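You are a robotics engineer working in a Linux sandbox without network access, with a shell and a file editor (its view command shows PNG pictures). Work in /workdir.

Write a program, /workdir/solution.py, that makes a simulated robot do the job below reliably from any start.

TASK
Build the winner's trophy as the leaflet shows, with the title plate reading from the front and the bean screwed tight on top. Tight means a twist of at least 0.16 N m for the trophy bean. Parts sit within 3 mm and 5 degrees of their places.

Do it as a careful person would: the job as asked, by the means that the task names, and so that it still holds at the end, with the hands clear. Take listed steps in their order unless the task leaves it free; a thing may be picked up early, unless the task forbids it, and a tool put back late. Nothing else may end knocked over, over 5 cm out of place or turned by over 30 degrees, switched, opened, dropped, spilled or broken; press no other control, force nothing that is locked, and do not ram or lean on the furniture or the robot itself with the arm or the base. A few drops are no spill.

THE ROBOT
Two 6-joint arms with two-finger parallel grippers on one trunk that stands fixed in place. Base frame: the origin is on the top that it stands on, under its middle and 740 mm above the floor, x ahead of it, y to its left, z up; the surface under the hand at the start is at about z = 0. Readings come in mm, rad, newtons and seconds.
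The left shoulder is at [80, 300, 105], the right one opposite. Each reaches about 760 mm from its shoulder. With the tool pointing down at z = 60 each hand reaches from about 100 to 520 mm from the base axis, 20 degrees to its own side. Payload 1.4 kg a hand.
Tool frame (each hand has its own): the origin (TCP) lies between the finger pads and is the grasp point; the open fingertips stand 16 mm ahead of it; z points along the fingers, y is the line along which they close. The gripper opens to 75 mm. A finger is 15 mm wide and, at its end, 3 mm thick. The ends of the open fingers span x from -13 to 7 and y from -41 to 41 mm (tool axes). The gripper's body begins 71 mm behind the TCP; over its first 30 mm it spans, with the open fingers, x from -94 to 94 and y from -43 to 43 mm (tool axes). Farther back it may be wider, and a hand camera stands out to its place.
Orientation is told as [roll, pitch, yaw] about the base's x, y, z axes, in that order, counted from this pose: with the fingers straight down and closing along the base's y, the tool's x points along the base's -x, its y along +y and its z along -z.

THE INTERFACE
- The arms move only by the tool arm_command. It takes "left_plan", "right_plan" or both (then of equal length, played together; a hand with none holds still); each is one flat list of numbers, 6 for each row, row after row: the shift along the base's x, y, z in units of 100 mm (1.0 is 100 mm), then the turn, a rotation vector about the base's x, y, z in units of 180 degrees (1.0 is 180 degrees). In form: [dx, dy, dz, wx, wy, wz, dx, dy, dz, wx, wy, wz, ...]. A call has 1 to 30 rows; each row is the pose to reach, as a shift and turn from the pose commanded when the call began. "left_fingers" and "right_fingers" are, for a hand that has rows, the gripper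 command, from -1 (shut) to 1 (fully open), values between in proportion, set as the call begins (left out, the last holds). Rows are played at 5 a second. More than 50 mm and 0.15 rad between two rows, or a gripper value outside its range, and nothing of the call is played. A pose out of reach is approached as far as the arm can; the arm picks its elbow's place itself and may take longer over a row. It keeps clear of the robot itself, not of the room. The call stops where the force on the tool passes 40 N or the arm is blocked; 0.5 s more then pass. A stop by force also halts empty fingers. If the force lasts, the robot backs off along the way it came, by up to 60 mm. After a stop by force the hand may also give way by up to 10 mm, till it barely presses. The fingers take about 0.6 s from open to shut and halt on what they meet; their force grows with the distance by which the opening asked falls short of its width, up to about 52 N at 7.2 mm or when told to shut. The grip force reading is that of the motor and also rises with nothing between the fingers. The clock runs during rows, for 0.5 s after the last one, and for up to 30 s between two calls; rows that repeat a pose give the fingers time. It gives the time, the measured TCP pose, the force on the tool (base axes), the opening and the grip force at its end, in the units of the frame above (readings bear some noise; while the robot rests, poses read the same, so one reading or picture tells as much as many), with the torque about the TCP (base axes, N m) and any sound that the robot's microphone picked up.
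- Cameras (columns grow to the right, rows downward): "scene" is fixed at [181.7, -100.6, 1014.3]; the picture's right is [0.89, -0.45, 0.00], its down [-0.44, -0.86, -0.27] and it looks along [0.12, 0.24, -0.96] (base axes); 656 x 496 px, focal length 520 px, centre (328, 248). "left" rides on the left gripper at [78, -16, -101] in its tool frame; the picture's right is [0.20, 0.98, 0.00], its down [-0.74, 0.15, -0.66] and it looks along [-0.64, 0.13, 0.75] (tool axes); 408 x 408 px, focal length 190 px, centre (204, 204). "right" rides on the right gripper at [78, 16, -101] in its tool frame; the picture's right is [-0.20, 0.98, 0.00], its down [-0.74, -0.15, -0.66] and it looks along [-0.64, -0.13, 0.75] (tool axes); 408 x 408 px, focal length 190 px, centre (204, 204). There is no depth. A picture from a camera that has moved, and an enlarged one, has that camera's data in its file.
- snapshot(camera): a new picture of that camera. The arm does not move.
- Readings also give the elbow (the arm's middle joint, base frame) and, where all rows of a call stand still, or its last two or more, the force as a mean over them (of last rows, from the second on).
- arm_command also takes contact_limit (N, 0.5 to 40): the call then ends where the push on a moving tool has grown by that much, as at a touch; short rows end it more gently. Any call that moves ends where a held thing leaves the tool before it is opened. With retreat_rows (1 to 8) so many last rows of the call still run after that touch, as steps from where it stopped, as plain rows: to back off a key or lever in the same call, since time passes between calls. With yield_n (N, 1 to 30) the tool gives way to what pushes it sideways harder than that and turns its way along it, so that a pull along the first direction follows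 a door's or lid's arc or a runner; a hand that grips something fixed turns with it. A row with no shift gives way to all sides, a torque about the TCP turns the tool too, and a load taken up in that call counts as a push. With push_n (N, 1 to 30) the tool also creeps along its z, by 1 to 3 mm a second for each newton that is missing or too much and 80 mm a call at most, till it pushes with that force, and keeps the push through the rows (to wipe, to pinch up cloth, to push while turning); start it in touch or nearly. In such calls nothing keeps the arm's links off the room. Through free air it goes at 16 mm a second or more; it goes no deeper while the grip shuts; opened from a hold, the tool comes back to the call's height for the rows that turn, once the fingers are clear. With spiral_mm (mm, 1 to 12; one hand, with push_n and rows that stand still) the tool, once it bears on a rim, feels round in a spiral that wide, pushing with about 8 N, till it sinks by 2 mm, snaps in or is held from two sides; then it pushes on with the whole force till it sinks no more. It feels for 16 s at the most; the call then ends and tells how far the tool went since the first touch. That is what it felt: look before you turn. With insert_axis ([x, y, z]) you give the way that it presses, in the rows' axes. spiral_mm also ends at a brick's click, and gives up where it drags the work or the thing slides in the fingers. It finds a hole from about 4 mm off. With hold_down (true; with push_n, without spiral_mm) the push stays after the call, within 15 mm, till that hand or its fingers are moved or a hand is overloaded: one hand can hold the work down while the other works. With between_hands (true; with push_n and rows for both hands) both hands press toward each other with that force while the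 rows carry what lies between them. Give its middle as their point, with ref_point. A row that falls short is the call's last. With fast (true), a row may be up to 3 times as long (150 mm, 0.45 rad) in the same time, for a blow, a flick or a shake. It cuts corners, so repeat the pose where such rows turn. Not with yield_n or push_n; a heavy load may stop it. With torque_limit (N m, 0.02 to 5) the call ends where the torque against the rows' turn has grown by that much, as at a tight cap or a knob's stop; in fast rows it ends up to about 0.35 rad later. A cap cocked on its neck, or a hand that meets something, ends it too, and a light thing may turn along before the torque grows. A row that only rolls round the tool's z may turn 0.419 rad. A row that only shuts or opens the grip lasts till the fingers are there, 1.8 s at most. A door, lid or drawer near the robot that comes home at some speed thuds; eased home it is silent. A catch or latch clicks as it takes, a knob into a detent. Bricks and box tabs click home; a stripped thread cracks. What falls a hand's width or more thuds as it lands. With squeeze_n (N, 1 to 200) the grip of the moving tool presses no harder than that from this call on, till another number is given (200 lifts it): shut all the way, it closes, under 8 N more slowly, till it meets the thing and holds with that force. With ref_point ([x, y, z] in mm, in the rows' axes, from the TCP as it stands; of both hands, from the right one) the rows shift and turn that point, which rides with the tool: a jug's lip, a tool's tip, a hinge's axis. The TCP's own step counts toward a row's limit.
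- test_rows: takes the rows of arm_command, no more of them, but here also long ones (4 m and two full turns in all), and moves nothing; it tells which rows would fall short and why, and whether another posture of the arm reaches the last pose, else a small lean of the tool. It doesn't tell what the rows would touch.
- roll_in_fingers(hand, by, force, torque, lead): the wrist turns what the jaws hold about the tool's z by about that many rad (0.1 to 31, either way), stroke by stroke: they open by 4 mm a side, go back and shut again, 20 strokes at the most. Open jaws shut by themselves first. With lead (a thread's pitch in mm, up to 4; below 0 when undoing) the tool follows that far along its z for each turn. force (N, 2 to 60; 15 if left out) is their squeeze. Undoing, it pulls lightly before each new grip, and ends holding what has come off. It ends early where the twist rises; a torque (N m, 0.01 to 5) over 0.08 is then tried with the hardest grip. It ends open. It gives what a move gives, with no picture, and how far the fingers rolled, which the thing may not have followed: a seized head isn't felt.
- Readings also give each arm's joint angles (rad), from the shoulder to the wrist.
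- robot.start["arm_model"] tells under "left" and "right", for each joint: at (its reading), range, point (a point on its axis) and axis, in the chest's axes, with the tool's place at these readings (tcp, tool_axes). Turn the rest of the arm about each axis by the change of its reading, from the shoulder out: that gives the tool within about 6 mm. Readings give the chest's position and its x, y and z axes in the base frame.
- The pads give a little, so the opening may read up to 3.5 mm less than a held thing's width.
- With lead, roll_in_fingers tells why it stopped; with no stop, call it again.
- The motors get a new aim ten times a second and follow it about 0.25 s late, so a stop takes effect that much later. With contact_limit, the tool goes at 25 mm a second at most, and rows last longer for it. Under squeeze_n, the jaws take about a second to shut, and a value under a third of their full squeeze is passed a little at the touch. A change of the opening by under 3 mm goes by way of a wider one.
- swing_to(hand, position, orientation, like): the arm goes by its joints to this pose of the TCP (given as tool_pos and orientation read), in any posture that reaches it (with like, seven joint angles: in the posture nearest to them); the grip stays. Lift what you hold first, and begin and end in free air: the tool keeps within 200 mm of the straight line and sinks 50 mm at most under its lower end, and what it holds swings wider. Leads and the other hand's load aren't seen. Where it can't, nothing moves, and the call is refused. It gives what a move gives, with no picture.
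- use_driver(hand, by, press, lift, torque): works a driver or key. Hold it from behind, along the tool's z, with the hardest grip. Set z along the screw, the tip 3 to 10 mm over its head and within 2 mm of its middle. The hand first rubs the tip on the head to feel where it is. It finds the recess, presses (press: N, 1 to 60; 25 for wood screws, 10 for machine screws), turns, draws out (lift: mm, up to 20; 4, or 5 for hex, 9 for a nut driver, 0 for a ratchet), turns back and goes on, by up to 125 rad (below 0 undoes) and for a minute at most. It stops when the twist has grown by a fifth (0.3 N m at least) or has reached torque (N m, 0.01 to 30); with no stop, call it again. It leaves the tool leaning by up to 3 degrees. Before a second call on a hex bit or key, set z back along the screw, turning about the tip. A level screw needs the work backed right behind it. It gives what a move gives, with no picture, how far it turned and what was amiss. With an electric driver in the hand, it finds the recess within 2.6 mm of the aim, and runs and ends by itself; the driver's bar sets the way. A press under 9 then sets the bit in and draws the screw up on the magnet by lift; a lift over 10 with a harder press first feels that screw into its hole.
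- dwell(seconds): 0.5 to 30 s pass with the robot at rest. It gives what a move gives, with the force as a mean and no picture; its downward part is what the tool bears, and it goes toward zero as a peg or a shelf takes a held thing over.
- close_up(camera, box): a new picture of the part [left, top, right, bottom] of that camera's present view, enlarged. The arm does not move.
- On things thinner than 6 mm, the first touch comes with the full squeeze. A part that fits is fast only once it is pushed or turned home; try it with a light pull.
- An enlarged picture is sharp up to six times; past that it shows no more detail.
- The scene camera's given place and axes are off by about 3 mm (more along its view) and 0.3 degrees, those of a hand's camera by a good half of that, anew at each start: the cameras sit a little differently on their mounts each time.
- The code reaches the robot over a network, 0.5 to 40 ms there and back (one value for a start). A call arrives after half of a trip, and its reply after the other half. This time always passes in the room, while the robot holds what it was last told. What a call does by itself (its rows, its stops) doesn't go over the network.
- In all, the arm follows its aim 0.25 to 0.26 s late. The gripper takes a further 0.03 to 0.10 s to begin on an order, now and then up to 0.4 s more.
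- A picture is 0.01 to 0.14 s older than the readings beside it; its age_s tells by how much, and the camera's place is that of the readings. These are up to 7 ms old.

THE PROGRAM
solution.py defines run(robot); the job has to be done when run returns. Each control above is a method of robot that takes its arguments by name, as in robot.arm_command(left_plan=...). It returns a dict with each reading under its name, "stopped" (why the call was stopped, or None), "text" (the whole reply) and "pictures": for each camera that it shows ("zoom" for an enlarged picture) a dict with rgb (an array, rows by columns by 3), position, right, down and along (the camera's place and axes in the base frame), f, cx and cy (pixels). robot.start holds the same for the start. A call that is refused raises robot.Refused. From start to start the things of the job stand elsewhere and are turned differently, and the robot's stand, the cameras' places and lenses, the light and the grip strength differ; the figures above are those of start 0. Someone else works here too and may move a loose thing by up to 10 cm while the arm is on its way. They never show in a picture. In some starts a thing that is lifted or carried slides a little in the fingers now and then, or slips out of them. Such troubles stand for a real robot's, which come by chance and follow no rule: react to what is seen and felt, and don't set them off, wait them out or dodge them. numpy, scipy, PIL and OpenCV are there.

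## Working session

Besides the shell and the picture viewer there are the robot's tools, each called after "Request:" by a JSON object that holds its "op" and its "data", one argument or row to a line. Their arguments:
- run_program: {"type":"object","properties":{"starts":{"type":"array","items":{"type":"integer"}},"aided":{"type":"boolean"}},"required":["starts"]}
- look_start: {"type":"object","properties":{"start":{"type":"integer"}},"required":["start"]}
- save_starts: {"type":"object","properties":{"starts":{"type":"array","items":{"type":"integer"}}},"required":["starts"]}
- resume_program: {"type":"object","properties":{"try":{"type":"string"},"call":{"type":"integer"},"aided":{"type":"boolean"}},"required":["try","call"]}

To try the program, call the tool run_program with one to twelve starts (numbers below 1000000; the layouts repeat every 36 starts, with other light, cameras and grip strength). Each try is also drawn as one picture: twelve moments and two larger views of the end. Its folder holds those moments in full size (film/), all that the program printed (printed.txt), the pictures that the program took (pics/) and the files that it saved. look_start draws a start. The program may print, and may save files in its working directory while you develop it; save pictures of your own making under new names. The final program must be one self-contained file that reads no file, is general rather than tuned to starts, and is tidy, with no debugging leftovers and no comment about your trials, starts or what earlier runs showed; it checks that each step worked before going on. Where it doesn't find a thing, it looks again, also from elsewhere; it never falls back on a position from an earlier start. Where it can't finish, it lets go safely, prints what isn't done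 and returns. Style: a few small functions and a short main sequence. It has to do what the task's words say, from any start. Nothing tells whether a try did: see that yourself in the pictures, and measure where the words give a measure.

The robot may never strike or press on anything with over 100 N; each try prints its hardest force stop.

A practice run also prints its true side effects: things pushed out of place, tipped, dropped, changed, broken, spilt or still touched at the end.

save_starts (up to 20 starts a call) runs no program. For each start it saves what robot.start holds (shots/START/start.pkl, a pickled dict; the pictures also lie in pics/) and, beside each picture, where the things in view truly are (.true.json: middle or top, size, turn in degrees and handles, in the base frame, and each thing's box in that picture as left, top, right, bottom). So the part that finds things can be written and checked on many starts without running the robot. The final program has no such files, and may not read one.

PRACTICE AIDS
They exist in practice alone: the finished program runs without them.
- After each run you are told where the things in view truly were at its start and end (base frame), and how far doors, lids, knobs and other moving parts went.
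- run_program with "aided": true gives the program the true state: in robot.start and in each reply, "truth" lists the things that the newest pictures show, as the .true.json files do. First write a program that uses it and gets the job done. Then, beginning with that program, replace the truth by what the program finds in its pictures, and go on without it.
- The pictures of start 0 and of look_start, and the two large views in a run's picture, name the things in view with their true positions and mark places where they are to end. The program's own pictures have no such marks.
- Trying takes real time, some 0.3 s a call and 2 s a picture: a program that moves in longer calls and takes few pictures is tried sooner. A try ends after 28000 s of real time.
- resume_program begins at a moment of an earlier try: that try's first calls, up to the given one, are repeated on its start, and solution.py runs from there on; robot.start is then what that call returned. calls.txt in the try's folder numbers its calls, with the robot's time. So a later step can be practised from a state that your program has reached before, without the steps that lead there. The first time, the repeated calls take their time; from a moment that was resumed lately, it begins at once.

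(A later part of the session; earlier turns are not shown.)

Request:
{"op": "run_program", "data": {
  "starts": [108,109,110,111,112,113,114,115,116,117,118,119],
  "aided": true
}}

```text
start 108: the program ran to its end; ended at 1503 s after 1457 calls; force stops 0; side effects: none; picture: runs/031_start108/film.png
truly, at the start (base frame, mm): title plate middle [432.0, 252.0, 26.0], turned -61.0 degrees; trophy foot middle [237.0, -98.0, 9.0], turned -177.0 degrees; trophy column middle [338.0, 414.0, 17.0], turned 112.0 degrees; trophy collar middle [423.0, -18.0, 6.0], turned 132.0 degrees; trophy stem middle [345.0, 147.0, 10.0], turned -50.0 degrees; trophy saucer middle [133.0, -138.0, 10.0], turned -102.0 degrees; trophy cup middle [236.0, 219.0, 19.0], turned 79.0 degrees; trophy lid middle [344.0, -103.0, 9.0], turned 103.0 degrees; trophy bean middle [289.0, -239.0, 29.0], turned -129.0 degrees; plate rest middle [432.0, 252.0, 9.0], turned -61.0 degrees; trophy plinth middle [290.0, 50.0, 105.0], turned -90.0 degrees; leaflet middle [648.0, 135.0, 133.0], turned -81.0 degrees
truly, at the end (base frame, mm): title plate middle [240.0, 51.0, 60.0], turned -90.0 degrees; trophy foot middle [303.0, 50.0, 51.0], turned -159.0 degrees; trophy column middle [302.0, 50.0, 77.0], turned 77.0 degrees; trophy collar middle [303.0, 50.0, 100.0], turned 125.0 degrees; trophy stem middle [303.0, 50.0, 116.0], turned -10.0 degrees; trophy saucer middle [302.0, 50.0, 136.0], turned -179.0 degrees; trophy cup middle [236.0, 219.0, 19.0], turned 79.0 degrees; trophy lid middle [344.0, -103.0, 9.0], turned 103.0 degrees; trophy bean middle [289.0, -239.0, 29.0], turned -129.0 degrees; plate rest middle [431.0, 251.0, 9.0], turned -61.0 degrees
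Trouble with the plate: the plate sits askew
Trouble with the plate: the plate sits askew
Trouble with the saucer: the left arm was stopped: stopped in row 1 (right hand): the held thing left the tool; the commanded pose is now the measured one
Trouble with the saucer: not found: saucer
Trouble with the saucer: not found: saucer
Trouble with the saucer: not found: saucer
Trouble with the saucer: not found: saucer
Trouble with the saucer: not found: saucer
Trouble with the saucer: not found: saucer
Not done: saucer, cup, lid, bean (the saucer was tried too often)

start 109: the program ran to its end; ended at 856 s after 507 calls; force stops 0; side effects: none; picture: runs/031_start109/film.png
truly, at the start (base frame, mm): title plate middle [346.0, 14.0, 26.0], turned -66.0 degrees; trophy foot middle [263.0, -282.0, 9.0], turned -22.0 degrees; trophy column middle [482.0, 4.0, 17.0], turned 86.0 degrees; trophy collar middle [305.0, -622.0, 6.0], turned 0.0 degrees; trophy stem middle [405.0, 162.0, 10.0], turned 134.0 degrees; trophy saucer middle [178.0, 20.0, 10.0], turned -12.0 degrees; trophy cup middle [131.0, 160.0, 19.0], turned -6.0 degrees; trophy lid middle [417.0, -221.0, 9.0], turned 16.0 degrees; trophy bean middle [294.0, -537.0, 29.0], turned -43.0 degrees; trophy plinth middle [290.0, -150.0, 105.0], turned -90.0 degrees; leaflet middle [653.0, -179.0, 133.0], turned -86.0 degrees; plate rest middle [346.0, 14.0, 9.0], turned -66.0 degrees
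truly, at the end (base frame, mm): title plate middle [240.0, -151.0, 60.0], turned -90.0 degrees; trophy foot middle [303.0, -150.0, 51.0], turned -83.0 degrees; trophy column middle [303.0, -150.0, 77.0], turned 92.0 degrees; trophy stem middle [303.0, -150.0, 116.0], turned 102.0 degrees; trophy saucer middle [302.0, -150.0, 136.0], turned -53.0 degrees; trophy cup middle [302.0, -159.0, 165.0], turned -89.0 degrees; trophy lid middle [303.0, -150.0, 192.0], turned -11.0 degrees; trophy bean middle [302.0, -150.0, 230.0], turned 40.0 degrees
The trophy is built and the bean is tight.

start 110: the program ran to its end; ended at 778 s after 468 calls; force stops 0; side effects: none; picture: runs/031_start110/film.png
truly, at the start (base frame, mm): title plate middle [425.0, 269.0, 26.0], turned -95.0 degrees; trophy foot middle [156.0, -133.0, 9.0], turned 62.0 degrees; trophy column middle [218.0, 164.0, 17.0], turned 35.0 degrees; trophy collar middle [457.0, 157.0, 6.0], turned -154.0 degrees; trophy stem middle [330.0, 168.0, 10.0], turned 133.0 degrees; trophy saucer middle [107.0, 98.0, 10.0], turned 39.0 degrees; trophy cup middle [307.0, 484.0, 19.0], turned -152.0 degrees; trophy lid middle [279.0, -274.0, 9.0], turned 108.0 degrees; trophy bean middle [302.0, -202.0, 29.0], turned -110.0 degrees; plate rest middle [425.0, 269.0, 9.0], turned -95.0 degrees; trophy plinth middle [290.0, 50.0, 105.0], turned -90.0 degrees; leaflet middle [621.0, -38.0, 133.0], turned -89.0 degrees
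truly, at the end (base frame, mm): title plate middle [239.0, 51.0, 60.0], turned -91.0 degrees; trophy foot middle [301.0, 51.0, 51.0], turned 135.0 degrees; trophy column middle [302.0, 50.0, 77.0], turned 21.0 degrees; trophy collar middle [302.0, 50.0, 100.0], turned 178.0 degrees; trophy stem middle [302.0, 50.0, 116.0], turned 111.0 degrees; trophy saucer middle [302.0, 50.0, 136.0], turned 24.0 degrees; trophy cup middle [301.0, 40.0, 165.0], turned -93.0 degrees; trophy lid middle [301.0, 51.0, 192.0], turned 108.0 degrees; trophy bean middle [301.0, 51.0, 230.0], turned -167.0 degrees; plate rest middle [424.0, 269.0, 9.0], turned -95.0 degrees
Trouble with the bean: the right arm cannot reach along its way
While drawing back: the right arm cannot reach along its way
While drawing back: the right arm cannot reach along its way
The trophy is built and the bean is tight.

start 111: the program ran to its end; ended at 939 s after 568 calls; force stops 0; side effects: none; picture: runs/031_start111/film.png
truly, at the start (base frame, mm): title plate middle [308.0, 39.0, 26.0], turned -123.0 degrees; trophy foot middle [378.0, -636.0, 9.0], turned -132.0 degrees; trophy column middle [391.0, -12.0, 17.0], turned 107.0 degrees; trophy collar middle [408.0, -465.0, 6.0], turned 53.0 degrees; trophy stem middle [440.0, 225.0, 10.0], turned 95.0 degrees; trophy saucer middle [128.0, -173.0, 10.0], turned -106.0 degrees; trophy cup middle [125.0, 58.0, 19.0], turned 123.0 degrees; trophy lid middle [268.0, -334.0, 9.0], turned -112.0 degrees; trophy bean middle [479.0, -324.0, 29.0], turned 44.0 degrees; trophy plinth middle [290.0, -150.0, 105.0], turned -90.0 degrees; plate rest middle [308.0, 39.0, 9.0], turned -123.0 degrees; leaflet middle [643.0, -96.0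, 133.0], turned -90.0 degrees
truly, at the end (base frame, mm): title plate middle [240.0, -149.0, 60.0], turned -90.0 degrees; trophy foot middle [302.0, -149.0, 51.0], turned -79.0 degrees; trophy column middle [303.0, -149.0, 77.0], turned 123.0 degrees; trophy collar middle [303.0, -149.0, 100.0], turned 106.0 degrees; trophy stem middle [302.0, -150.0, 116.0], turned 47.0 degrees; trophy saucer middle [302.0, -151.0, 136.0], turned -72.0 degrees; trophy cup middle [303.0, -160.0, 165.0], turned -89.0 degrees; trophy lid middle [302.0, -150.0, 192.0], turned -117.0 degrees; trophy bean middle [302.0, -150.0, 230.0], turned 61.0 degrees
Trouble with the plate: the plate sits askew
Trouble with the plate: the plate sits askew
Trouble with the collar: the collar is not where it was
The trophy is built and the bean is tight.

start 112: the program ran to its end; ended at 718 s after 435 calls; force stops 0; side effects: none; picture: runs/031_start112/film.png
truly, at the start (base frame, mm): title plate middle [368.0, 276.0, 26.0], turned -95.0 degrees; trophy foot middle [474.0, -68.0, 9.0], turned 172.0 degrees; trophy column middle [300.0, 223.0, 17.0], turned -68.0 degrees; trophy collar middle [379.0, -88.0, 6.0], turned 57.0 degrees; trophy stem middle [421.0, 87.0, 10.0], turned 166.0 degrees; trophy saucer middle [354.0, -346.0, 10.0], turned -143.0 degrees; trophy cup middle [502.0, 201.0, 19.0], turned -106.0 degrees; trophy lid middle [260.0, -143.0, 9.0], turned -75.0 degrees; trophy bean middle [409.0, -247.0, 29.0], turned -104.0 degrees; plate rest middle [368.0, 276.0, 9.0], turned -95.0 degrees; trophy plinth middle [290.0, 50.0, 105.0], turned -90.0 degrees; leaflet middle [663.0, -30.0, 133.0], turned -88.0 degrees
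truly, at the end (base frame, mm): title plate middle [240.0, 50.0, 60.0], turned -90.0 degrees; trophy foot middle [302.0, 50.0, 51.0], turned -129.0 degrees; trophy column middle [303.0, 49.0, 77.0], turned -56.0 degrees; trophy stem middle [302.0, 49.0, 116.0], turned -154.0 degrees; trophy saucer middle [302.0, 51.0, 136.0], turned -79.0 degrees; trophy cup middle [302.0, 40.0, 165.0], turned -90.0 degrees; trophy lid middle [302.0, 50.0, 192.0], turned -59.0 degrees; trophy bean middle [302.0, 50.0, 230.0], turned -116.0 degrees; plate rest middle [367.0, 276.0, 9.0], turned -95.0 degrees
The trophy is built and the bean is tight.

start 113: the program ran to its end; ended at 300 s after 192 calls; force stops 0; side effects: none; picture: runs/031_start113/film.png
truly, at the start (base frame, mm): title plate middle [322.0, 89.0, 26.0], turned -70.0 degrees; trophy foot middle [370.0, -290.0, 9.0], turned -131.0 degrees; trophy column middle [149.0, -64.0, 17.0], turned 135.0 degrees; trophy collar middle [182.0, -221.0, 6.0], turned -27.0 degrees; trophy stem middle [381.0, 219.0, 10.0], turned -61.0 degrees; trophy saucer middle [204.0, -496.0, 10.0], turned -27.0 degrees; trophy cup middle [219.0, 245.0, 19.0], turned 21.0 degrees; trophy lid middle [354.0, -174.0, 9.0], turned -134.0 degrees; trophy bean middle [450.0, -201.0, 29.0], turned 11.0 degrees; plate rest middle [322.0, 89.0, 9.0], turned -70.0 degrees; trophy plinth middle [290.0, -50.0, 105.0], turned -90.0 degrees; leaflet middle [611.0, -3.0, 133.0], turned -92.0 degrees
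truly, at the end (base frame, mm): title plate middle [240.0, -50.0, 60.0], turned -90.0 degrees; trophy foot middle [303.0, -50.0, 51.0], turned -45.0 degrees; trophy column middle [149.0, -64.0, 17.0], turned 135.0 degrees; trophy collar middle [182.0, -221.0, 6.0], turned -27.0 degrees; trophy stem middle [381.0, 219.0, 10.0], turned -61.0 degrees; trophy saucer middle [204.0, -496.0, 10.0], turned -27.0 degrees; trophy cup middle [219.0, 245.0, 19.0], turned 21.0 degrees; trophy lid middle [354.0, -174.0, 9.0], turned -134.0 degrees; trophy bean middle [450.0, -201.0, 29.0], turned 11.0 degrees
Trouble with the column: the right arm was stopped: right hand out of reach, approached as far as the arm can
Trouble with the column: the right arm was stopped: right hand out of reach, approached as far as the arm can
Trouble with the column: the right arm was stopped: right hand out of reach, approached as far as the arm can
Trouble with the column: the right arm was stopped: right hand out of reach, approached as far as the arm can
Trouble with the column: the right arm was stopped: right hand out of reach, approached as far as the arm can
Trouble with the column: the right arm was stopped: right hand out of reach, approached as far as the arm can
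Trouble with the column: the right arm was stopped: right hand out of reach, approached as far as the arm can
Not done: column, collar, stem, saucer, cup, lid, bean (the column was tried too often)

start 114: the program ran to its end; ended at 286 s after 147 calls; force stops 0; side effects: none; picture: runs/031_start114/film.png
truly, at the start (base frame, mm): title plate middle [389.0, 438.0, 26.0], turned -118.0 degrees; trophy foot middle [32.0, 136.0, 9.0], turned 69.0 degrees; trophy column middle [59.0, 589.0, 17.0], turned 73.0 degrees; trophy collar middle [223.0, 95.0, 6.0], turned -67.0 degrees; trophy stem middle [441.0, 318.0, 10.0], turned -38.0 degrees; trophy saucer middle [428.0, 95.0, 10.0], turned 110.0 degrees; trophy cup middle [438.0, 599.0, 19.0], turned -137.0 degrees; trophy lid middle [242.0, -264.0, 9.0], turned 167.0 degrees; trophy bean middle [348.0, -52.0, 29.0], turned 92.0 degrees; trophy plinth middle [291.0, 250.0, 105.0], turned -89.0 degrees; plate rest middle [389.0, 438.0, 9.0], turned -118.0 degrees; leaflet middle [668.0, 174.0, 133.0], turned -92.0 degrees
truly, at the end (base frame, mm): title plate middle [241.0, 249.0, 60.0], turned -89.0 degrees; trophy foot middle [32.0, 136.0, 9.0], turned 69.0 degrees; trophy column middle [59.0, 589.0, 17.0], turned 73.0 degrees; trophy collar middle [223.0, 95.0, 6.0], turned -67.0 degrees; trophy stem middle [441.0, 318.0, 10.0], turned -38.0 degrees; trophy saucer middle [428.0, 95.0, 10.0], turned 110.0 degrees; trophy cup middle [438.0, 599.0, 19.0], turned -137.0 degrees; trophy lid middle [242.0, -264.0, 9.0], turned 167.0 degrees; trophy bean middle [348.0, -52.0, 29.0], turned 92.0 degrees; plate rest middle [389.0, 438.0, 9.0], turned -118.0 degrees; trophy plinth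 middle [291.0, 250.0, 105.0], turned -89.0 degrees
Trouble with the foot: the left arm was stopped: left hand out of reach, approached as far as the arm can
Trouble with the foot: the left arm was stopped: left hand out of reach, approached as far as the arm can
Trouble with the foot: the left arm was stopped: left hand out of reach, approached as far as the arm can
Trouble with the foot: the left arm was stopped: left hand out of reach, approached as far as the arm can
Trouble with the foot: the left arm was stopped: left hand out of reach, approached as far as the arm can
Trouble with the foot: the left arm was stopped: left hand out of reach, approached as far as the arm can
Trouble with the foot: the left arm was stopped: left hand out of reach, approached as far as the arm can
Not done: foot, column, collar, stem, saucer, cup, lid, bean (the foot was tried too often)

start 115: the program ran to its end; ended at 711 s after 434 calls; force stops 0; side effects: none; picture: runs/031_start115/film.png
truly, at the start (base frame, mm): title plate middle [377.0, 216.0, 26.0], turned -114.0 degrees; trophy foot middle [176.0, -218.0, 9.0], turned 23.0 degrees; trophy column middle [127.0, -123.0, 17.0], turned 46.0 degrees; trophy collar middle [438.0, -124.0, 6.0], turned -103.0 degrees; trophy stem middle [227.0, 171.0, 10.0], turned -156.0 degrees; trophy saucer middle [142.0, -15.0, 10.0], turned -56.0 degrees; trophy cup middle [430.0, 41.0, 19.0], turned -57.0 degrees; trophy lid middle [157.0, -496.0, 9.0], turned -1.0 degrees; trophy bean middle [333.0, -289.0, 29.0], turned 165.0 degrees; plate rest middle [377.0, 216.0, 9.0], turned -114.0 degrees; trophy plinth middle [290.0, 0.0, 105.0], turned -90.0 degrees; leaflet middle [635.0, 0.0, 133.0],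 turned -90.0 degrees
truly, at the end (base frame, mm): title plate middle [240.0, 0.0, 60.0], turned -90.0 degrees; trophy foot middle [302.0, 1.0, 51.0], turned 68.0 degrees; trophy column middle [303.0, 0.0, 77.0], turned 13.0 degrees; trophy collar middle [303.0, 0.0, 100.0], turned -83.0 degrees; trophy stem middle [303.0, 0.0, 116.0], turned 147.0 degrees; trophy saucer middle [301.0, 0.0, 136.0], turned -78.0 degrees; trophy cup middle [302.0, -9.0, 165.0], turned -92.0 degrees; trophy lid middle [303.0, 1.0, 192.0], turned 67.0 degrees; trophy bean middle [302.0, 0.0, 230.0], turned -118.0 degrees; plate rest middle [376.0, 216.0, 9.0], turned -114.0 degrees
The trophy is built and the bean is tight.

start 116: the program ran to its end; ended at 730 s after 431 calls; force stops 0; side effects: none; picture: runs/031_start116/film.png
truly, at the start (base frame, mm): title plate middle [342.0, 164.0, 26.0], turned -79.0 degrees; trophy foot middle [432.0, -289.0, 9.0], turned -105.0 degrees; trophy column middle [358.0, 337.0, 17.0], turned -176.0 degrees; trophy collar middle [407.0, -9.0, 6.0], turned -25.0 degrees; trophy stem middle [135.0, 89.0, 10.0], turned -26.0 degrees; trophy saucer middle [444.0, -124.0, 10.0], turned 40.0 degrees; trophy cup middle [465.0, 271.0, 19.0], turned 72.0 degrees; trophy lid middle [214.0, -210.0, 9.0], turned 4.0 degrees; trophy bean middle [247.0, -400.0, 29.0], turned -154.0 degrees; plate rest middle [342.0, 164.0, 9.0], turned -79.0 degrees; trophy plinth middle [290.0, -50.0, 105.0], turned -90.0 degrees; leaflet middle [643.0, -57.0, 133.0], turned -96.0 degrees
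truly, at the end (base frame, mm): title plate middle [240.0, -51.0, 60.0], turned -90.0 degrees; trophy foot middle [303.0, -50.0, 51.0], turned -14.0 degrees; trophy column middle [303.0, -50.0, 77.0], turned 158.0 degrees; trophy saucer middle [302.0, -50.0, 136.0], turned 62.0 degrees; trophy cup middle [302.0, -59.0, 165.0], turned -90.0 degrees; trophy lid middle [302.0, -51.0, 192.0], turned 82.0 degrees; trophy bean middle [302.0, -50.0, 230.0], turned -104.0 degrees
The trophy is built and the bean is tight.

start 117: the program ran to its end; ended at 719 s after 448 calls; force stops 0; side effects: none; picture: runs/031_start117/film.png
truly, at the start (base frame, mm): title plate middle [261.0, 313.0, 26.0], turned -94.0 degrees; trophy foot middle [60.0, -145.0, 9.0], turned 178.0 degrees; trophy column middle [369.0, 70.0, 17.0], turned -135.0 degrees; trophy collar middle [348.0, -223.0, 6.0], turned -21.0 degrees; trophy stem middle [403.0, 273.0, 10.0], turned 163.0 degrees; trophy saucer middle [22.0, 117.0, 10.0], turned -148.0 degrees; trophy cup middle [387.0, 368.0, 19.0], turned -124.0 degrees; trophy lid middle [309.0, -377.0, 9.0], turned 89.0 degrees; trophy bean middle [429.0, -203.0, 29.0], turned -174.0 degrees; plate rest middle [261.0, 313.0, 9.0], turned -94.0 degrees; trophy plinth middle [240.0, 100.0, 105.0], turned -90.0 degrees; leaflet middle [594.0, 94.0, 133.0], turned -79.0 degrees
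truly, at the end (base frame, mm): title plate middle [190.0, 101.0, 60.0], turned -90.0 degrees; trophy foot middle [251.0, 99.0, 51.0], turned -62.0 degrees; trophy column middle [252.0, 99.0, 77.0], turned -52.0 degrees; trophy collar middle [252.0, 101.0, 100.0], turned 24.0 degrees; trophy stem middle [253.0, 100.0, 116.0], turned 123.0 degrees; trophy saucer middle [253.0, 100.0, 136.0], turned -153.0 degrees; trophy cup middle [252.0, 90.0, 165.0], turned -90.0 degrees; trophy lid middle [252.0, 100.0, 192.0], turned 170.0 degrees; trophy bean middle [252.0, 100.0, 230.0], turned -113.0 degrees; plate rest middle [258.0, 313.0, 9.0], turned -94.0 degrees
The trophy is built and the bean is tight.

start 118: the program ran to its end; ended at 1268 s after 1381 calls; force stops 0; side effects: none; picture: runs/031_start118/film.png
truly, at the start (base frame, mm): title plate middle [286.0, 236.0, 26.0], turned -69.0 degrees; trophy foot middle [387.0, -80.0, 9.0], turned 0.0 degrees; trophy column middle [255.0, 359.0, 17.0], turned -72.0 degrees; trophy collar middle [183.0, 108.0, 6.0], turned -8.0 degrees; trophy stem middle [263.0, 107.0, 10.0], turned 34.0 degrees; trophy saucer middle [153.0, -145.0, 10.0], turned 67.0 degrees; trophy cup middle [394.0, 77.0, 19.0], turned -126.0 degrees; trophy lid middle [111.0, -435.0, 9.0], turned 163.0 degrees; trophy bean middle [284.0, -274.0, 29.0], turned -43.0 degrees; plate rest middle [286.0, 236.0, 9.0], turned -69.0 degrees; leaflet middle [617.0, 89.0, 133.0], turned -91.0 degrees; trophy plinth middle [240.0, 0.0, 105.0], turned -90.0 degrees
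truly, at the end (base frame, mm): title plate middle [172.0, -68.0, 24.0], turned -88.0 degrees; trophy foot middle [387.0, -80.0, 9.0], turned 0.0 degrees; trophy column middle [255.0, 359.0, 17.0], turned -72.0 degrees; trophy collar middle [183.0, 108.0, 6.0], turned -8.0 degrees; trophy stem middle [263.0, 107.0, 10.0], turned 34.0 degrees; trophy saucer middle [153.0, -145.0, 10.0], turned 67.0 degrees; trophy cup middle [394.0, 77.0, 19.0], turned -126.0 degrees; trophy lid middle [111.0, -435.0, 9.0], turned 163.0 degrees; trophy bean middle [284.0, -274.0, 29.0], turned -43.0 degrees; plate rest middle [286.0, 236.0, 9.0], turned -69.0 degrees
Trouble with the plate: the left arm was stopped: stopped in row 22 (left hand): the held thing left the tool; the commanded pose is now the measured one
Trouble with the plate: not found: plate
Trouble with the plate: not found: plate
Trouble with the plate: not found: plate
Trouble with the plate: not found: plate
Trouble with the plate: not found: plate
Trouble with the plate: not found: plate
Not done: plate, foot, column, collar, stem, saucer, cup, lid, bean (the plate was tried too often)

start 119: the program ran to its end; ended at 1127 s after 761 calls; force stops 0; side effects: none; picture: runs/031_start119/film.png
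truly, at the start (base frame, mm): title plate middle [221.0, -8.0, 26.0], turned -121.0 degrees; trophy foot middle [285.0, -512.0, 9.0], turned -106.0 degrees; trophy column middle [333.0, 29.0, 17.0], turned 75.0 degrees; trophy collar middle [451.0, -288.0, 6.0], turned 1.0 degrees; trophy stem middle [135.0, 199.0, 10.0], turned -53.0 degrees; trophy saucer middle [363.0, -234.0, 10.0], turned -176.0 degrees; trophy cup middle [325.0, -53.0, 19.0], turned 176.0 degrees; trophy lid middle [247.0, -380.0, 9.0], turned 170.0 degrees; trophy bean middle [321.0, -333.0, 29.0], turned 29.0 degrees; trophy plinth middle [240.0, -200.0, 105.0], turned -90.0 degrees; leaflet middle [617.0, -278.0, 133.0], turned -92.0 degrees; plate rest middle [221.0, -8.0, 9.0], turned -121.0 degrees
truly, at the end (base frame, mm): title plate middle [190.0, -201.0, 60.0], turned -91.0 degrees; trophy foot middle [251.0, -200.0, 51.0], turned -70.0 degrees; trophy column middle [252.0, -200.0, 77.0], turned -9.0 degrees; trophy collar middle [252.0, -200.0, 100.0], turned -52.0 degrees; trophy saucer middle [252.0, -201.0, 135.0], turned 78.0 degrees; trophy cup middle [246.0, -210.0, 164.0], turned -124.0 degrees; trophy lid middle [252.0, -200.0, 192.0], turned 138.0 degrees; trophy bean middle [251.0, -201.0, 229.0], turned -129.0 degrees
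Trouble with the plate: the fingers did not get the plate
Trouble with the saucer: the right arm was stopped: right hand out of reach, approached as far as the arm can
Trouble with the bean: the bean does not get tight
While drawing back: the right arm cannot reach along its way
While drawing back: the right arm cannot reach along its way
The trophy is built and the bean is tight.
```

```bash
cd /workdir; for s in 108 109 110 111 112 113 114 115 116 117 118 119; do echo "$s $(grep -E 'SURVEYED' runs/031_start$s/notes.txt | cut -c1-220) $(grep -c ROUND runs/031_start$s/notes.txt) $(grep DONE runs/031_start$s/notes.txt | tail -1)"; done; echo; grep -n -B22 -A3 -m1 "TROUBLE saucer" runs/031_start108/notes.txt | cut -c1-230; echo; grep -B12 -m2 "TROUBLE plate" runs/031_start108/notes.txt | cut -c1-230
```

```text
108 [128] SURVEYED foot(1) column(4) collar(1) stem(2) saucer(0) cup(2/0) lid(1) bean(1/176) rest(3/0) plinth(1/0) leaflet(9/-3) wall 367 177 [338] DONE stem wall 1043
109 [70] SURVEYED foot(2) column(2) collar(3) stem(1) saucer(1) cup(1/-1) lid(2) bean(4/-177) plinth(2/-0) leaflet(3/1) rest(2/-0) wall 213 4 [504] DONE bean wall 2426
110 [56] SURVEYED foot(1) column(2) collar(2) stem(2) saucer(2) cup(3/-0) lid(0) bean(1/-177) rest(2/0) plinth(1/0) leaflet(33/5) wall 175 3 [465] DONE bean wall 2248
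111 [66] SURVEYED foot(4) column(3) collar(2) stem(3) saucer(3) cup(3/0) lid(3) bean(3/179) plinth(2/0) rest(3/0) leaflet(1/-0) wall 215 5 [565] DONE bean wall 2330
112 [61] SURVEYED foot(0) column(1) collar(1) stem(1) saucer(1) cup(1/1) lid(0) bean(1/-171) rest(1/0) plinth(1/-0) leaflet(46/1) wall 192 4 [432] DONE bean wall 1855
113 [55] SURVEYED foot(3) column(4) collar(3) stem(5) saucer(1) cup(4/-1) lid(4) bean(6/179) rest(5/0) plinth(5/-0) leaflet(14/5) wall 185 3 [131] DONE foot wall 439
114 [61] SURVEYED foot(5) column(4) collar(6) stem(5) saucer(6) cup(5/-0) lid(7) bean(6/2) plinth(7/0) rest(5/0) leaflet(7/0) wall 189 4 [89] DONE plate wall 298
115 [58] SURVEYED foot(3) column(2) collar(2) stem(2) saucer(2) cup(2/-0) lid(4) bean(3/-5) rest(2/-0) plinth(2/-0) leaflet(1/1) wall 186 4 [431] DONE bean wall 1871
116 [68] SURVEYED foot(2) column(8) collar(2) stem(2) saucer(0) cup(8/1) lid(1) bean(2/-7) rest(2/-0) plinth(1/-0) leaflet(14/4) wall 228 5 [428] DONE bean wall 2069
117 [67] SURVEYED foot(2) column(1) collar(1) stem(2) saucer(2) cup(1/-0) lid(1) bean(1/-6) rest(2/-0) plinth(1/0) leaflet(2/0) wall 213 5 [445] DONE bean wall 1849
118 [57] SURVEYED foot(5) column(6) collar(4) stem(5) saucer(5) cup(4/-0) lid(8) bean(5/170) rest(5/-0) leaflet(4/2) plinth(5/0) wall 195 173 
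119 [206] SURVEYED foot(5) column(7) collar(6) stem(7) saucer(6) cup(7/0) lid(5) bean(5/177) plinth(10/0) leaflet(7/1) rest(6/-0) wall 606 16 [758] DONE bean wall 3496

369-[326] at -4 [-0.93  0.1  -2.94] [ 1.6 -2.4  3.1]
370-[327] pushed [ -1.12   0.56 -17.82] [ 2.1 -2.9  2.7]
371-[328]    fit right plinth share 1.00 side 0.0 depth 0.0 (d 363 f 1142)
372-[328]    fit right stem share 1.00 side 2.1 depth 0.4 (d 265 f 1142)
373-[329]    fit left plinth share 1.00 side 0.4 depth -0.0 (d 269 f 675)
374-[329]    fit left stem share 0.95 side 1.0 depth 0.1 (d 138 f 675)
375-[329] seen {'plinth', 'stem'} [ -0.6    0.19 -20.04] sd [0.23 0.23 0.25] in hand [ 0.1  -1.12 -0.52 -0.89 -0.06  0.41]
376-[330] before pivot [ -0.4   -0.17 -32.03] [ 2.  -3.1  2.9]
377-[332] pivoted [  0.    -0.   -33.55] [-2.2  0.5 -2.6] 24.5 {'name': 'trophy stem', 'centre': [302.0, 50.0, 186.0], 'size': [26.0, 25.0, 20.0], 'yaw': -10.0, 'tilt': 3, 'foot_top_z': [175.0, 197.0]}
378-[333] low [ 0.23 -0.06 12.13] [-0.4 -0.2  2.5]
379-[334] seat [ 1.6  -0.93  1.99] [-4.1  1.5  1.9]
380-[338]    fit left plinth share 1.00 side 1.2 depth -0.4 (d 224 f 555)
381-[338]    fit left collar share 0.79 side 0.5 depth 0.1 (d 192 f 555)
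382-[338]    fit left stem share 0.88 side 0.4 depth -0.1 (d 189 f 555)
383-[338] inspect stem left None 1 [0.05 0.08 0.37] yaw 41.3 sd 4.9 {'name': 'trophy stem', 'centre': [303.0, 50.0, 116.0], 'size': [26.0, 25.0, 20.0], 'yaw': -10.0, 'tilt': 0, 'foot_top_z': [106.0, 126.0]} {'name': 'trophy plinth
384-[338] DONE stem wall 1043
385-[339] SAVED stem 432.6
386-[342]    fit right saucer share 0.85 side 0.7 depth 0.7 (d 178 f 543)
387-[344]    fit right saucer share 0.90 side 0.9 depth 0.0 (d 146 f 532)
388-[346] closed saucer 26.6 [ 1.35 -0.09  0.12] [ 0.26 -0.1   0.04] [ 1.06 -0.41  2.18]
389-[348] ===== saucer right tilt 35 ends 0.0 yaw -68
390-[350] STOPPED stopped in row 1 (right hand): the held thing left the tool; the commanded pose is now the measured one
391:[350] TROUBLE saucer the left arm was stopped: stopped in row 1 (right hand): the held thing left the tool; the commanded pose is now the measured one {'name': 'trophy saucer', 'centre': [302.0, 50.0, 136.0], 'size': [84.0, 84
392-[354] search ['saucer'] saucer left [-0.85 -0.4   2.21  0.71  0.03 -0.09]
393-[357] tried plinth 0.93 0.92 1 s1.1| plinth 0.93 0.57 -179 s0.8|
394-[357]    fit left plinth share 0.93 side 0.8 depth 0.2 (d 252 f 286)

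[149] wiggled [-0.14 -0.21 -5.88] [ 0.4 -1.1  2.2]
[150]    fit right plinth share 0.84 side 0.4 depth 0.0 (d 394 f 1035)
[150]    fit right plate share 0.81 side 1.7 depth -0.5 (d 341 f 1035)
[151]    fit left plinth share 0.89 side 0.4 depth 0.1 (d 198 f 457)
[151]    fit left plate share 0.97 side 1.3 depth -0.1 (d 144 f 457)
[151] seen {'plinth', 'plate'} [ 1.   -1.31 -6.91] sd [0.32 0.53 0.4 ] in hand [ 0.63  1.71 -2.51 -2.2  -0.33  0.16]
[155]    fit left plinth share 0.78 side 0.8 depth -0.1 (d 258 f 597)
[155]    fit left plate share 0.77 side 1.9 depth -0.0 (d 205 f 597)
[155] inspect plate left None 1 [-0.34 -2.6   0.93] yaw -0.0 sd 0.3 {'name': 'title plate', 'centre': [240.0, 49.0, 64.0], 'size': [90.0, 3.0, 36.0], 'yaw': -90.0, 'tilt': 5, 'foot_top_z': [42.0, 85.0]} {'name': 'trophy plinth', '
[156]    fit right plinth share 0.83 side 0.3 depth 0.0 (d 394 f 1008)
[156]    fit right plate share 0.87 side 2.9 depth -0.5 (d 341 f 1008)
[156] inspect plate right None 2 [-0.32 -1.96  3.66] yaw -0.0 sd 0.2 {'name': 'title plate', 'centre': [240.0, 49.0, 64.0], 'size': [90.0, 3.0, 36.0], 'yaw': -90.0, 'tilt': 5, 'foot_top_z': [42.0, 85.0]} {'name': 'trophy plinth', 
[156] TROUBLE plate the plate sits askew {'name': 'title plate', 'centre': [240.0, 49.0, 64.0], 'size': [90.0, 3.0, 36.0], 'yaw': -90.0, 'tilt': 5, 'foot_top_z': [42.0, 85.0]}
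--
[176] pushed [-0.11  0.71 -9.02] [ 0.8 -0.7  5.8]
[177]    fit right plinth share 0.84 side 0.1 depth -0.0 (d 395 f 1049)
[177]    fit right plate share 0.95 side 0.4 depth -0.1 (d 344 f 1049)
[178]    fit left plinth share 0.96 side 0.1 depth 0.1 (d 194 f 459)
[178]    fit left plate share 0.98 side 0.5 depth -0.1 (d 143 f 459)
[178] seen {'plinth', 'plate'} [ 0.39  0.84 -8.92] sd [0.27 0.43 0.29] in hand [0.22 1.44 0.21 1.64 0.11 0.18]
[182]    fit left plinth share 0.89 side 0.1 depth -0.1 (d 249 f 588)
[182]    fit left plate share 0.87 side 2.6 depth -0.7 (d 198 f 588)
[182] inspect plate left None 1 [ 0.44  2.09 -0.74] yaw 0.0 sd 0.2 {'name': 'title plate', 'centre': [240.0, 51.0, 60.0], 'size': [90.0, 3.0, 36.0], 'yaw': -90.0, 'tilt': 0, 'foot_top_z': [42.0, 78.0]} {'name': 'trophy plinth', 'c
[183]    fit right plinth share 0.90 side 0.6 depth 0.0 (d 395 f 995)
[183]    fit right plate share 0.81 side 0.5 depth -0.1 (d 346 f 995)
[183] inspect plate right None 2 [ 0.52  2.24 -0.55] yaw 0.1 sd 0.2 {'name': 'title plate', 'centre': [240.0, 51.0, 60.0], 'size': [90.0, 3.0, 36.0], 'yaw': -90.0, 'tilt': 0, 'foot_top_z': [42.0, 78.0]} {'name': 'trophy plinth', '
[183] TROUBLE plate the plate sits askew {'name': 'title plate', 'centre': [240.0, 51.0, 60.0], 'size': [90.0, 3.0, 36.0], 'yaw': -90.0, 'tilt': 0, 'foot_top_z': [42.0, 78.0]}
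```

```bash
cd /workdir; for s in 113 114 119; do echo "== $s"; grep -B5 -m2 "!!.*reach" runs/031_start$s/notes.txt | cut -c1-330; done; echo; grep -B8 -A4 -m1 "TROUBLE plate" runs/031_start118/notes.txt | cut -c1-250; grep -E "stroke|TROUBLE" runs/031_start119/notes.txt | cut -c1-250 | tail -45
```

```text
== 113
[131] inspect foot right None 1 [0.45 0.02 0.29] yaw 88.0 sd 4.0 {'name': 'trophy foot', 'centre': [303.0, -50.0, 51.0], 'size': [56.0, 56.0, 18.0], 'yaw': -45.0, 'tilt': 0, 'foot_top_z': [42.0, 60.0]} {'name': 'trophy plinth', 'centre': [290.0, -50.0, 105.0], 'size': [116.0, 130.0, 211.0], 'yaw': -90.0, 'tilt': 0, 'foot_top_z':
[131] DONE foot wall 439
[132] SAVED foot 179.1
[134]    fit right column share 0.92 side 4.4 depth 0.4 (d 172 f 903)
[136]    fit right column share 0.95 side 1.4 depth -0.5 (d 140 f 892)
[137] !! right hand out of reach, approached as far as the arm can row 5 (row 5: the arm would meet the robot's body; short by 5.0 mm and 0.0 rad)
[137] TROUBLE column the right arm was stopped: right hand out of reach, approached as far as the arm can {'name': 'trophy column', 'centre': [149.0, -64.0, 17.0], 'size': [34.0, 32.0, 34.0], 'yaw': 135.0, 'tilt': 0, 'foot_top_z': [0.0, 34.0]}
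[143]    fit right column share 0.93 side 0.8 depth 0.0 (d 172 f 924)
[145]    fit right column share 0.95 side 1.3 depth -0.3 (d 140 f 914)
[146] !! right hand out of reach, approached as far as the arm can row 5 (row 5: the arm would meet the robot's body; short by 4.0 mm and 0.0 rad)
== 114
[89]    fit right plate share 0.94 side 1.0 depth 0.8 (d 347 f 1022)
[89] inspect plate right None 2 [ 0.2   1.08 -1.22] yaw -0.1 sd 0.2 {'name': 'title plate', 'centre': [241.0, 249.0, 60.0], 'size': [90.0, 3.0, 36.0], 'yaw': -89.0, 'tilt': 0, 'foot_top_z': [42.0, 78.0]} {'name': 'trophy plinth', 'centre': [291.0, 250.0, 105.0], 'size': [116.0, 130.0, 211.0], 'yaw': -89.0, 'tilt': 0, 'foot_top_z
[89] DONE plate wall 298
[90] SAVED plate 108.7
[94]    fit left foot share 0.94 side 2.7 depth 0.7 (d 174 f 732)
[95] !! left hand out of reach, approached as far as the arm can row 4 (row 4: the arm would meet the robot's body; short by 15.0 mm and 0.0 rad)
[95] TROUBLE foot the left arm was stopped: left hand out of reach, approached as far as the arm can {'name': 'trophy foot', 'centre': [32.0, 136.0, 9.0], 'size': [56.0, 56.0, 18.0], 'yaw': 69.0, 'tilt': 0, 'foot_top_z': [0.0, 18.0]}
[102]    fit left foot share 0.96 side 0.7 depth -0.2 (d 175 f 754)
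[103] !! left hand out of reach, approached as far as the arm can row 4 (row 4: the arm would meet the robot's body; short by 10.0 mm and 0.0 rad)
== 119
[375]    fit left collar share 0.88 side 0.7 depth 0.4 (d 318 f 732)
[375]    fit left stem share 1.00 side 1.3 depth -0.1 (d 314 f 732)
[375] inspect stem left None 1 [0.35 0.11 1.15] yaw -144.8 sd 3.9 {'name': 'trophy stem', 'centre': [253.0, -200.0, 116.0], 'size': [26.0, 25.0, 20.0], 'yaw': 175.0, 'tilt': 0, 'foot_top_z': [106.0, 126.0]} {'name': 'trophy plinth', 'centre': [240.0, -200.0, 105.0], 'size': [116.0, 130.0, 211.0], 'yaw': -90.0, 'tilt': 0, 'foot_t
[375] DONE stem wall 1246
[376] SAVED stem 456.6
[377] !! right hand out of reach, approached as far as the arm can row 9 (row 9: joint 4 at its end (1 is at the shoulder); short by 19.0 mm and 0.087 rad)

[60]    fit left rest share 0.95 side 4.4 depth 0.1 (d 208 f 504)
[60]    fit left plate share 0.92 side 0.2 depth 0.1 (d 194 f 504)
[62]    fit left rest share 0.90 side 0.4 depth 0.1 (d 167 f 454)
[62]    fit left plate share 0.97 side 0.3 depth 0.1 (d 154 f 454)
[64] closed plate 2.2 [-0.34 -1.83  0.86] [ 0.14 -0.   -0.13] [-0.16  0.75  1.8 ]
[66] ===== plate left tilt 10 ends 0.0 yaw 0
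[68] STOPPED stopped in row 22 (left hand): the held thing left the tool; the commanded pose is now the measured one
[68] !! heard thud
[68] TROUBLE plate the left arm was stopped: stopped in row 22 (left hand): the held thing left the tool; the commanded pose is now the measured one {'name': 'title plate', 'centre': [172.0, -68.0, 24.0], 'size': [90.0, 3.0, 36.0], 'yaw': -88.0, 'til
[70] search ['plate'] plate right [ 1.25 -0.5   2.25  0.73 -0.03  0.03]
[73] tried rest 0.56 0.24 -11 s0.6| cup 0.54 0.19 -69 s0.9|
[74] tried plinth 0.52 0.36 59 s0.9| plinth 0.52 0.36 141 s1.0|
[75] tried foot 0.99 0.99 0 s1.0|
[214] TROUBLE plate the fingers did not get the plate {'name': 'title plate', 'centre': [221.0, -7.0, 26.0], 'size': [90.0, 3.0, 36.0], 'yaw': -121.0, 'tilt': 6, 'foot_top_z': [8.0, 44.0]}
[377] TROUBLE saucer the right arm was stopped: right hand out of reach, approached as far as the arm can {'name': 'trophy saucer', 'centre': [363.0, -234.0, 10.0], 'size': [84.0, 84.0, 20.0], 'yaw': -176.0, 'tilt': 0, 'foot_top_z': [0.0, 20.0]}
[508] stroke False False gap 5.8 turned 86 [ 0.4 -2.  -0.8] [-0.09, -0.03, 0.03] [([252.0, -200.0, 234.0], -81.0, 0), ([253.0, -211.0, 165.0], -90.0, 0), ([240.0, -200.0, 105.0], -90.0, 0)]
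[514] stroke False False gap 8.1 turned 86 [ 1.  -1.9 -3.2] [-0.01, -0.08, 0.1] [([252.0, -200.0, 234.0], -170.0, 0), ([253.0, -211.0, 165.0], -90.0, 0), ([240.0, -200.0, 105.0], -90.0, 0)]
[520] stroke False False gap 9.5 turned 86 [ 0.5 -3.6 -0.4] [0.18, -0.16, -0.01] [([252.0, -200.0, 234.0], 105.0, 0), ([253.0, -211.0, 165.0], -90.0, 0), ([240.0, -200.0, 105.0], -90.0, 0)]
[526] stroke False False gap 9.2 turned 86 [ 0.2 -2.7 -0.6] [0.08, -0.12, 0.04] [([252.0, -200.0, 233.0], 10.0, 0), ([253.0, -211.0, 165.0], -90.0, 0), ([240.0, -200.0, 105.0], -90.0, 0)]
[532] stroke False False gap 8.5 turned 85 [ 1.2 -4.2  0.3] [0.05, -0.02, 0.11] [([252.0, -200.0, 233.0], -75.0, 0), ([253.0, -211.0, 165.0], -90.0, 0), ([240.0, -200.0, 105.0], -90.0, 0)]
[538] stroke False False gap 8.5 turned 86 [-0.3 -3.1  0.2] [0.15, -0.08, 0.05] [([252.0, -200.0, 233.0], -170.0, 0), ([253.0, -211.0, 165.0], -90.0, 0), ([240.0, -200.0, 105.0], -90.0, 0)]
[544] stroke False False gap 7.6 turned 85 [ 0.7 -2.6  0.7] [0.0, 0.02, 0.0] [([252.0, -200.0, 232.0], 105.0, 0), ([253.0, -211.0, 165.0], -90.0, 0), ([240.0, -200.0, 105.0], -90.0, 0)]
[550] stroke False False gap 5.5 turned 86 [-0.3 -1.7  0.5] [0.04, 0.02, 0.04] [([252.0, -200.0, 232.0], 10.0, 0), ([253.0, -211.0, 165.0], -90.0, 0), ([240.0, -200.0, 105.0], -90.0, 0)]
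[556] stroke False False gap 4.9 turned 86 [ 0.7 -2.1  0.5] [-0.03, 0.0, 0.04] [([252.0, -200.0, 232.0], -74.0, 0), ([253.0, -211.0, 165.0], -90.0, 0), ([240.0, -200.0, 105.0], -90.0, 0)]
[562] stroke False False gap 5.4 turned 86 [ 1.5 -3.9 -1.1] [0.21, -0.02, 0.1] [([252.0, -200.0, 231.0], -170.0, 0), ([253.0, -211.0, 165.0], -90.0, 0), ([240.0, -200.0, 105.0], -90.0, 0)]
[568] stroke False False gap 4.7 turned 86 [ 1.5 -1.4 -0.1] [-0.12, -0.03, 0.03] [([252.0, -200.0, 231.0], 106.0, 0), ([253.0, -211.0, 165.0], -90.0, 0), ([240.0, -200.0, 105.0], -90.0, 0)]
[574] stroke False False gap 4.4 turned 86 [-0.7 -2.6  0.5] [0.08, -0.07, 0.03] [([252.0, -200.0, 231.0], 12.0, 0), ([253.0, -211.0, 165.0], -90.0, 0), ([240.0, -200.0, 105.0], -90.0, 0)]
[580] stroke False False gap 4.2 turned 86 [ 2.1 -3.1  0.2] [-0.01, -0.08, -0.01] [([252.0, -200.0, 231.0], -74.0, 0), ([253.0, -211.0, 165.0], -90.0, 0), ([240.0, -200.0, 105.0], -90.0, 0)]
[586] stroke False False gap 3.6 turned 85 [-1.  -2.6  0.2] [0.11, -0.1, 0.04] [([252.0, -200.0, 230.0], -169.0, 0), ([253.0, -211.0, 165.0], -90.0, 0), ([240.0, -200.0, 105.0], -90.0, 0)]
[592] stroke False False gap 3.8 turned 85 [ 0.3 -2.  -0.4] [0.02, 0.0, 0.03] [([252.0, -200.0, 230.0], 107.0, 0), ([253.0, -211.0, 165.0], -90.0, 0), ([240.0, -200.0, 105.0], -90.0, 0)]
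[598] stroke False False gap 3.3 turned 86 [-0.7 -2.2  0.1] [0.05, -0.11, 0.03] [([252.0, -200.0, 230.0], 11.0, 0), ([252.0, -211.0, 165.0], -91.0, 0), ([240.0, -200.0, 105.0], -90.0, 0)]
[604] stroke False False gap 3.1 turned 85 [-0.8 -2.   0.6] [0.05, 0.0, 0.05] [([252.0, -200.0, 229.0], -36.0, 0), ([252.0, -211.0, 165.0], -94.0, 0), ([240.0, -200.0, 105.0], -90.0, 0)]
[610] stroke False True gap 3.3 turned 15 [-1.4  0.   0. ] [0.11, -0.05, 0.04] [([252.0, -200.0, 229.0], -52.0, 0), ([252.0, -211.0, 165.0], -95.0, 0), ([240.0, -200.0, 105.0], -90.0, 0)]
[616] stroke True True gap 3.1 turned 3 [-2.1  1.3 -0.4] [0.05, 0.0, 0.01] [([252.0, -200.0, 229.0], -55.0, 0), ([252.0, -211.0, 165.0], -95.0, 0), ([240.0, -200.0, 105.0], -90.0, 0)]
[622] stroke True True gap 3.1 turned 2 [-0.5 -1.7  1.4] [0.03, 0.06, 0.11] [([252.0, -200.0, 229.0], -56.0, 0), ([252.0, -211.0, 165.0], -95.0, 0), ([240.0, -200.0, 105.0], -90.0, 0)]
[628] stroke True True gap 3.2 turned 2 [ 1.  -0.1 -0.5] [0.17, 0.11, 0.08] [([252.0, -200.0, 229.0], -59.0, 0), ([251.0, -211.0, 165.0], -96.0, 0), ([240.0, -200.0, 105.0], -90.0, 0)]
[634] stroke True True gap 3.2 turned 1 [-0.3  0.8  0.2] [0.04, 0.04, 0.0] [([252.0, -200.0, 229.0], -60.0, 0), ([251.0, -211.0, 165.0], -96.0, 0), ([240.0, -200.0, 105.0], -90.0, 0)]
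[640] stroke True True gap 3.3 turned 2 [-1.9  1.1  0. ] [0.14, 0.02, 0.0] [([252.0, -200.0, 229.0], -63.0, 0), ([251.0, -211.0, 165.0], -97.0, 0), ([240.0, -200.0, 105.0], -90.0, 0)]
[646] stroke True True gap 3.1 turned 1 [-1.4  0.6  0.3] [0.06, 0.05, 0.03] [([252.0, -200.0, 229.0], -64.0, 0), ([251.0, -211.0, 165.0], -97.0, 0), ([240.0, -200.0, 105.0], -90.0, 0)]
[652] stroke True True gap 3.3 turned 2 [-1.3  0.4  0.1] [0.06, 0.07, 0.0] [([252.0, -200.0, 229.0], -67.0, 0), ([251.0, -211.0, 165.0], -98.0, 0), ([240.0, -200.0, 105.0], -90.0, 0)]
[658] stroke True True gap 3.2 turned 2 [-0.5  0.1 -0.8] [0.13, 0.01, 0.05] [([252.0, -200.0, 229.0], -69.0, 0), ([251.0, -211.0, 165.0], -98.0, 0), ([240.0, -200.0, 105.0], -90.0, 0)]
[664] stroke True False gap 3.2 turned 28 [ 1.4 -3.4  2.3] [0.04, 0.14, 0.27] [([252.0, -200.0, 229.0], -107.0, 0), ([249.0, -210.0, 164.0], -111.0, 0), ([240.0, -200.0, 105.0], -90.0, 0)]
[670] stroke False True gap 3.0 turned 1 [-2.2 -0.1  0.7] [-0.04, -0.1, -0.06] [([252.0, -200.0, 229.0], -108.0, 0), ([248.0, -210.0, 164.0], -111.0, 0), ([240.0, -200.0, 105.0], -90.0, 0)]
[676] stroke True True gap 4.0 turned 0 [-1.   0.1  0.5] [0.08, -0.06, 0.0] [([252.0, -200.0, 229.0], -109.0, 0), ([248.0, -210.0, 164.0], -112.0, 0), ([240.0, -200.0, 105.0], -90.0, 0)]
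[682] stroke True True gap 3.3 turned 4 [-0.9 -0.2 -0.1] [0.12, 0.07, 0.08] [([252.0, -200.0, 229.0], -114.0, 0), ([248.0, -210.0, 164.0], -113.0, 0), ([240.0, -200.0, 105.0], -90.0, 0)]
[688] stroke True True gap 3.4 turned 3 [-0.3  0.  -0.9] [-0.02, 0.03, -0.01] [([252.0, -200.0, 229.0], -115.0, 0), ([248.0, -210.0, 164.0], -114.0, 0), ([240.0, -200.0, 105.0], -91.0, 0)]
[694] stroke True True gap 3.4 turned 3 [ 0.1 -0.5  1.4] [-0.09, 0.12, 0.13] [([252.0, -200.0, 229.0], -116.0, 0), ([248.0, -210.0, 164.0], -115.0, 0), ([240.0, -200.0, 105.0], -91.0, 0)]
[700] stroke True True gap 3.3 turned 7 [-1.5  1.3 -0.8] [-0.14, 0.11, 0.02] [([252.0, -200.0, 229.0], -119.0, 0), ([247.0, -210.0, 164.0], -117.0, 0), ([240.0, -200.0, 105.0], -91.0, 0)]
[706] stroke True True gap 3.5 turned 9 [ 0.6 -1.   1.2] [0.05, 0.1, 0.05] [([252.0, -200.0, 229.0], -121.0, 0), ([247.0, -210.0, 164.0], -118.0, 0), ([240.0, -200.0, 105.0], -91.0, 0)]
[712] stroke True True gap 3.5 turned 9 [-0.2 -1.5  0.5] [0.02, 0.21, 0.1] [([252.0, -200.0, 229.0], -123.0, 0), ([247.0, -210.0, 164.0], -120.0, 0), ([240.0, -200.0, 105.0], -91.0, 0)]
[718] stroke True True gap 3.4 turned 14 [ 0.8 -0.3  0.7] [-0.01, 0.15, 0.0] [([252.0, -200.0, 229.0], -127.0, 0), ([246.0, -210.0, 164.0], -123.0, 0), ([240.0, -200.0, 105.0], -91.0, 0)]
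[720] TROUBLE bean the bean does not get tight {'name': 'trophy bean', 'centre': [252.0, -200.0, 229.0], 'size': [31.0, 23.0, 58.0], 'yaw': -127.0, 'tilt': 0, 'foot_top_z': [200.0, 258.0]}
[736] stroke False True gap 2.5 turned 17 [-0.2  1.6  0.1] [-0.09, -0.07, -0.12] [([252.0, -200.0, 229.0], -128.0, 0), ([246.0, -210.0, 164.0], -123.0, 0), ([240.0, -200.0, 105.0], -91.0, 0)]
[742] stroke True True gap 3.9 turned 1 [-0.8 -0.9  0.3] [0.04, 0.18, 0.01] [([251.0, -200.0, 229.0], -128.0, 0), ([246.0, -210.0, 164.0], -124.0, 0), ([240.0, -200.0, 105.0], -91.0, 0)]
[748] stroke True True gap 4.1 turned 1 [-1.7  1.4 -0.6] [-0.08, 0.08, -0.08] [([251.0, -201.0, 229.0], -128.0, 0), ([246.0, -210.0, 164.0], -124.0, 0), ([240.0, -200.0, 105.0], -91.0, 0)]
[754] stroke True True gap 2.4 turned 1 [-0.1  0.   0.5] [0.05, 0.08, 0.0] [([251.0, -201.0, 229.0], -129.0, 0), ([246.0, -210.0, 164.0], -124.0, 0), ([239.0, -200.0, 105.0], -91.0, 0)]
```

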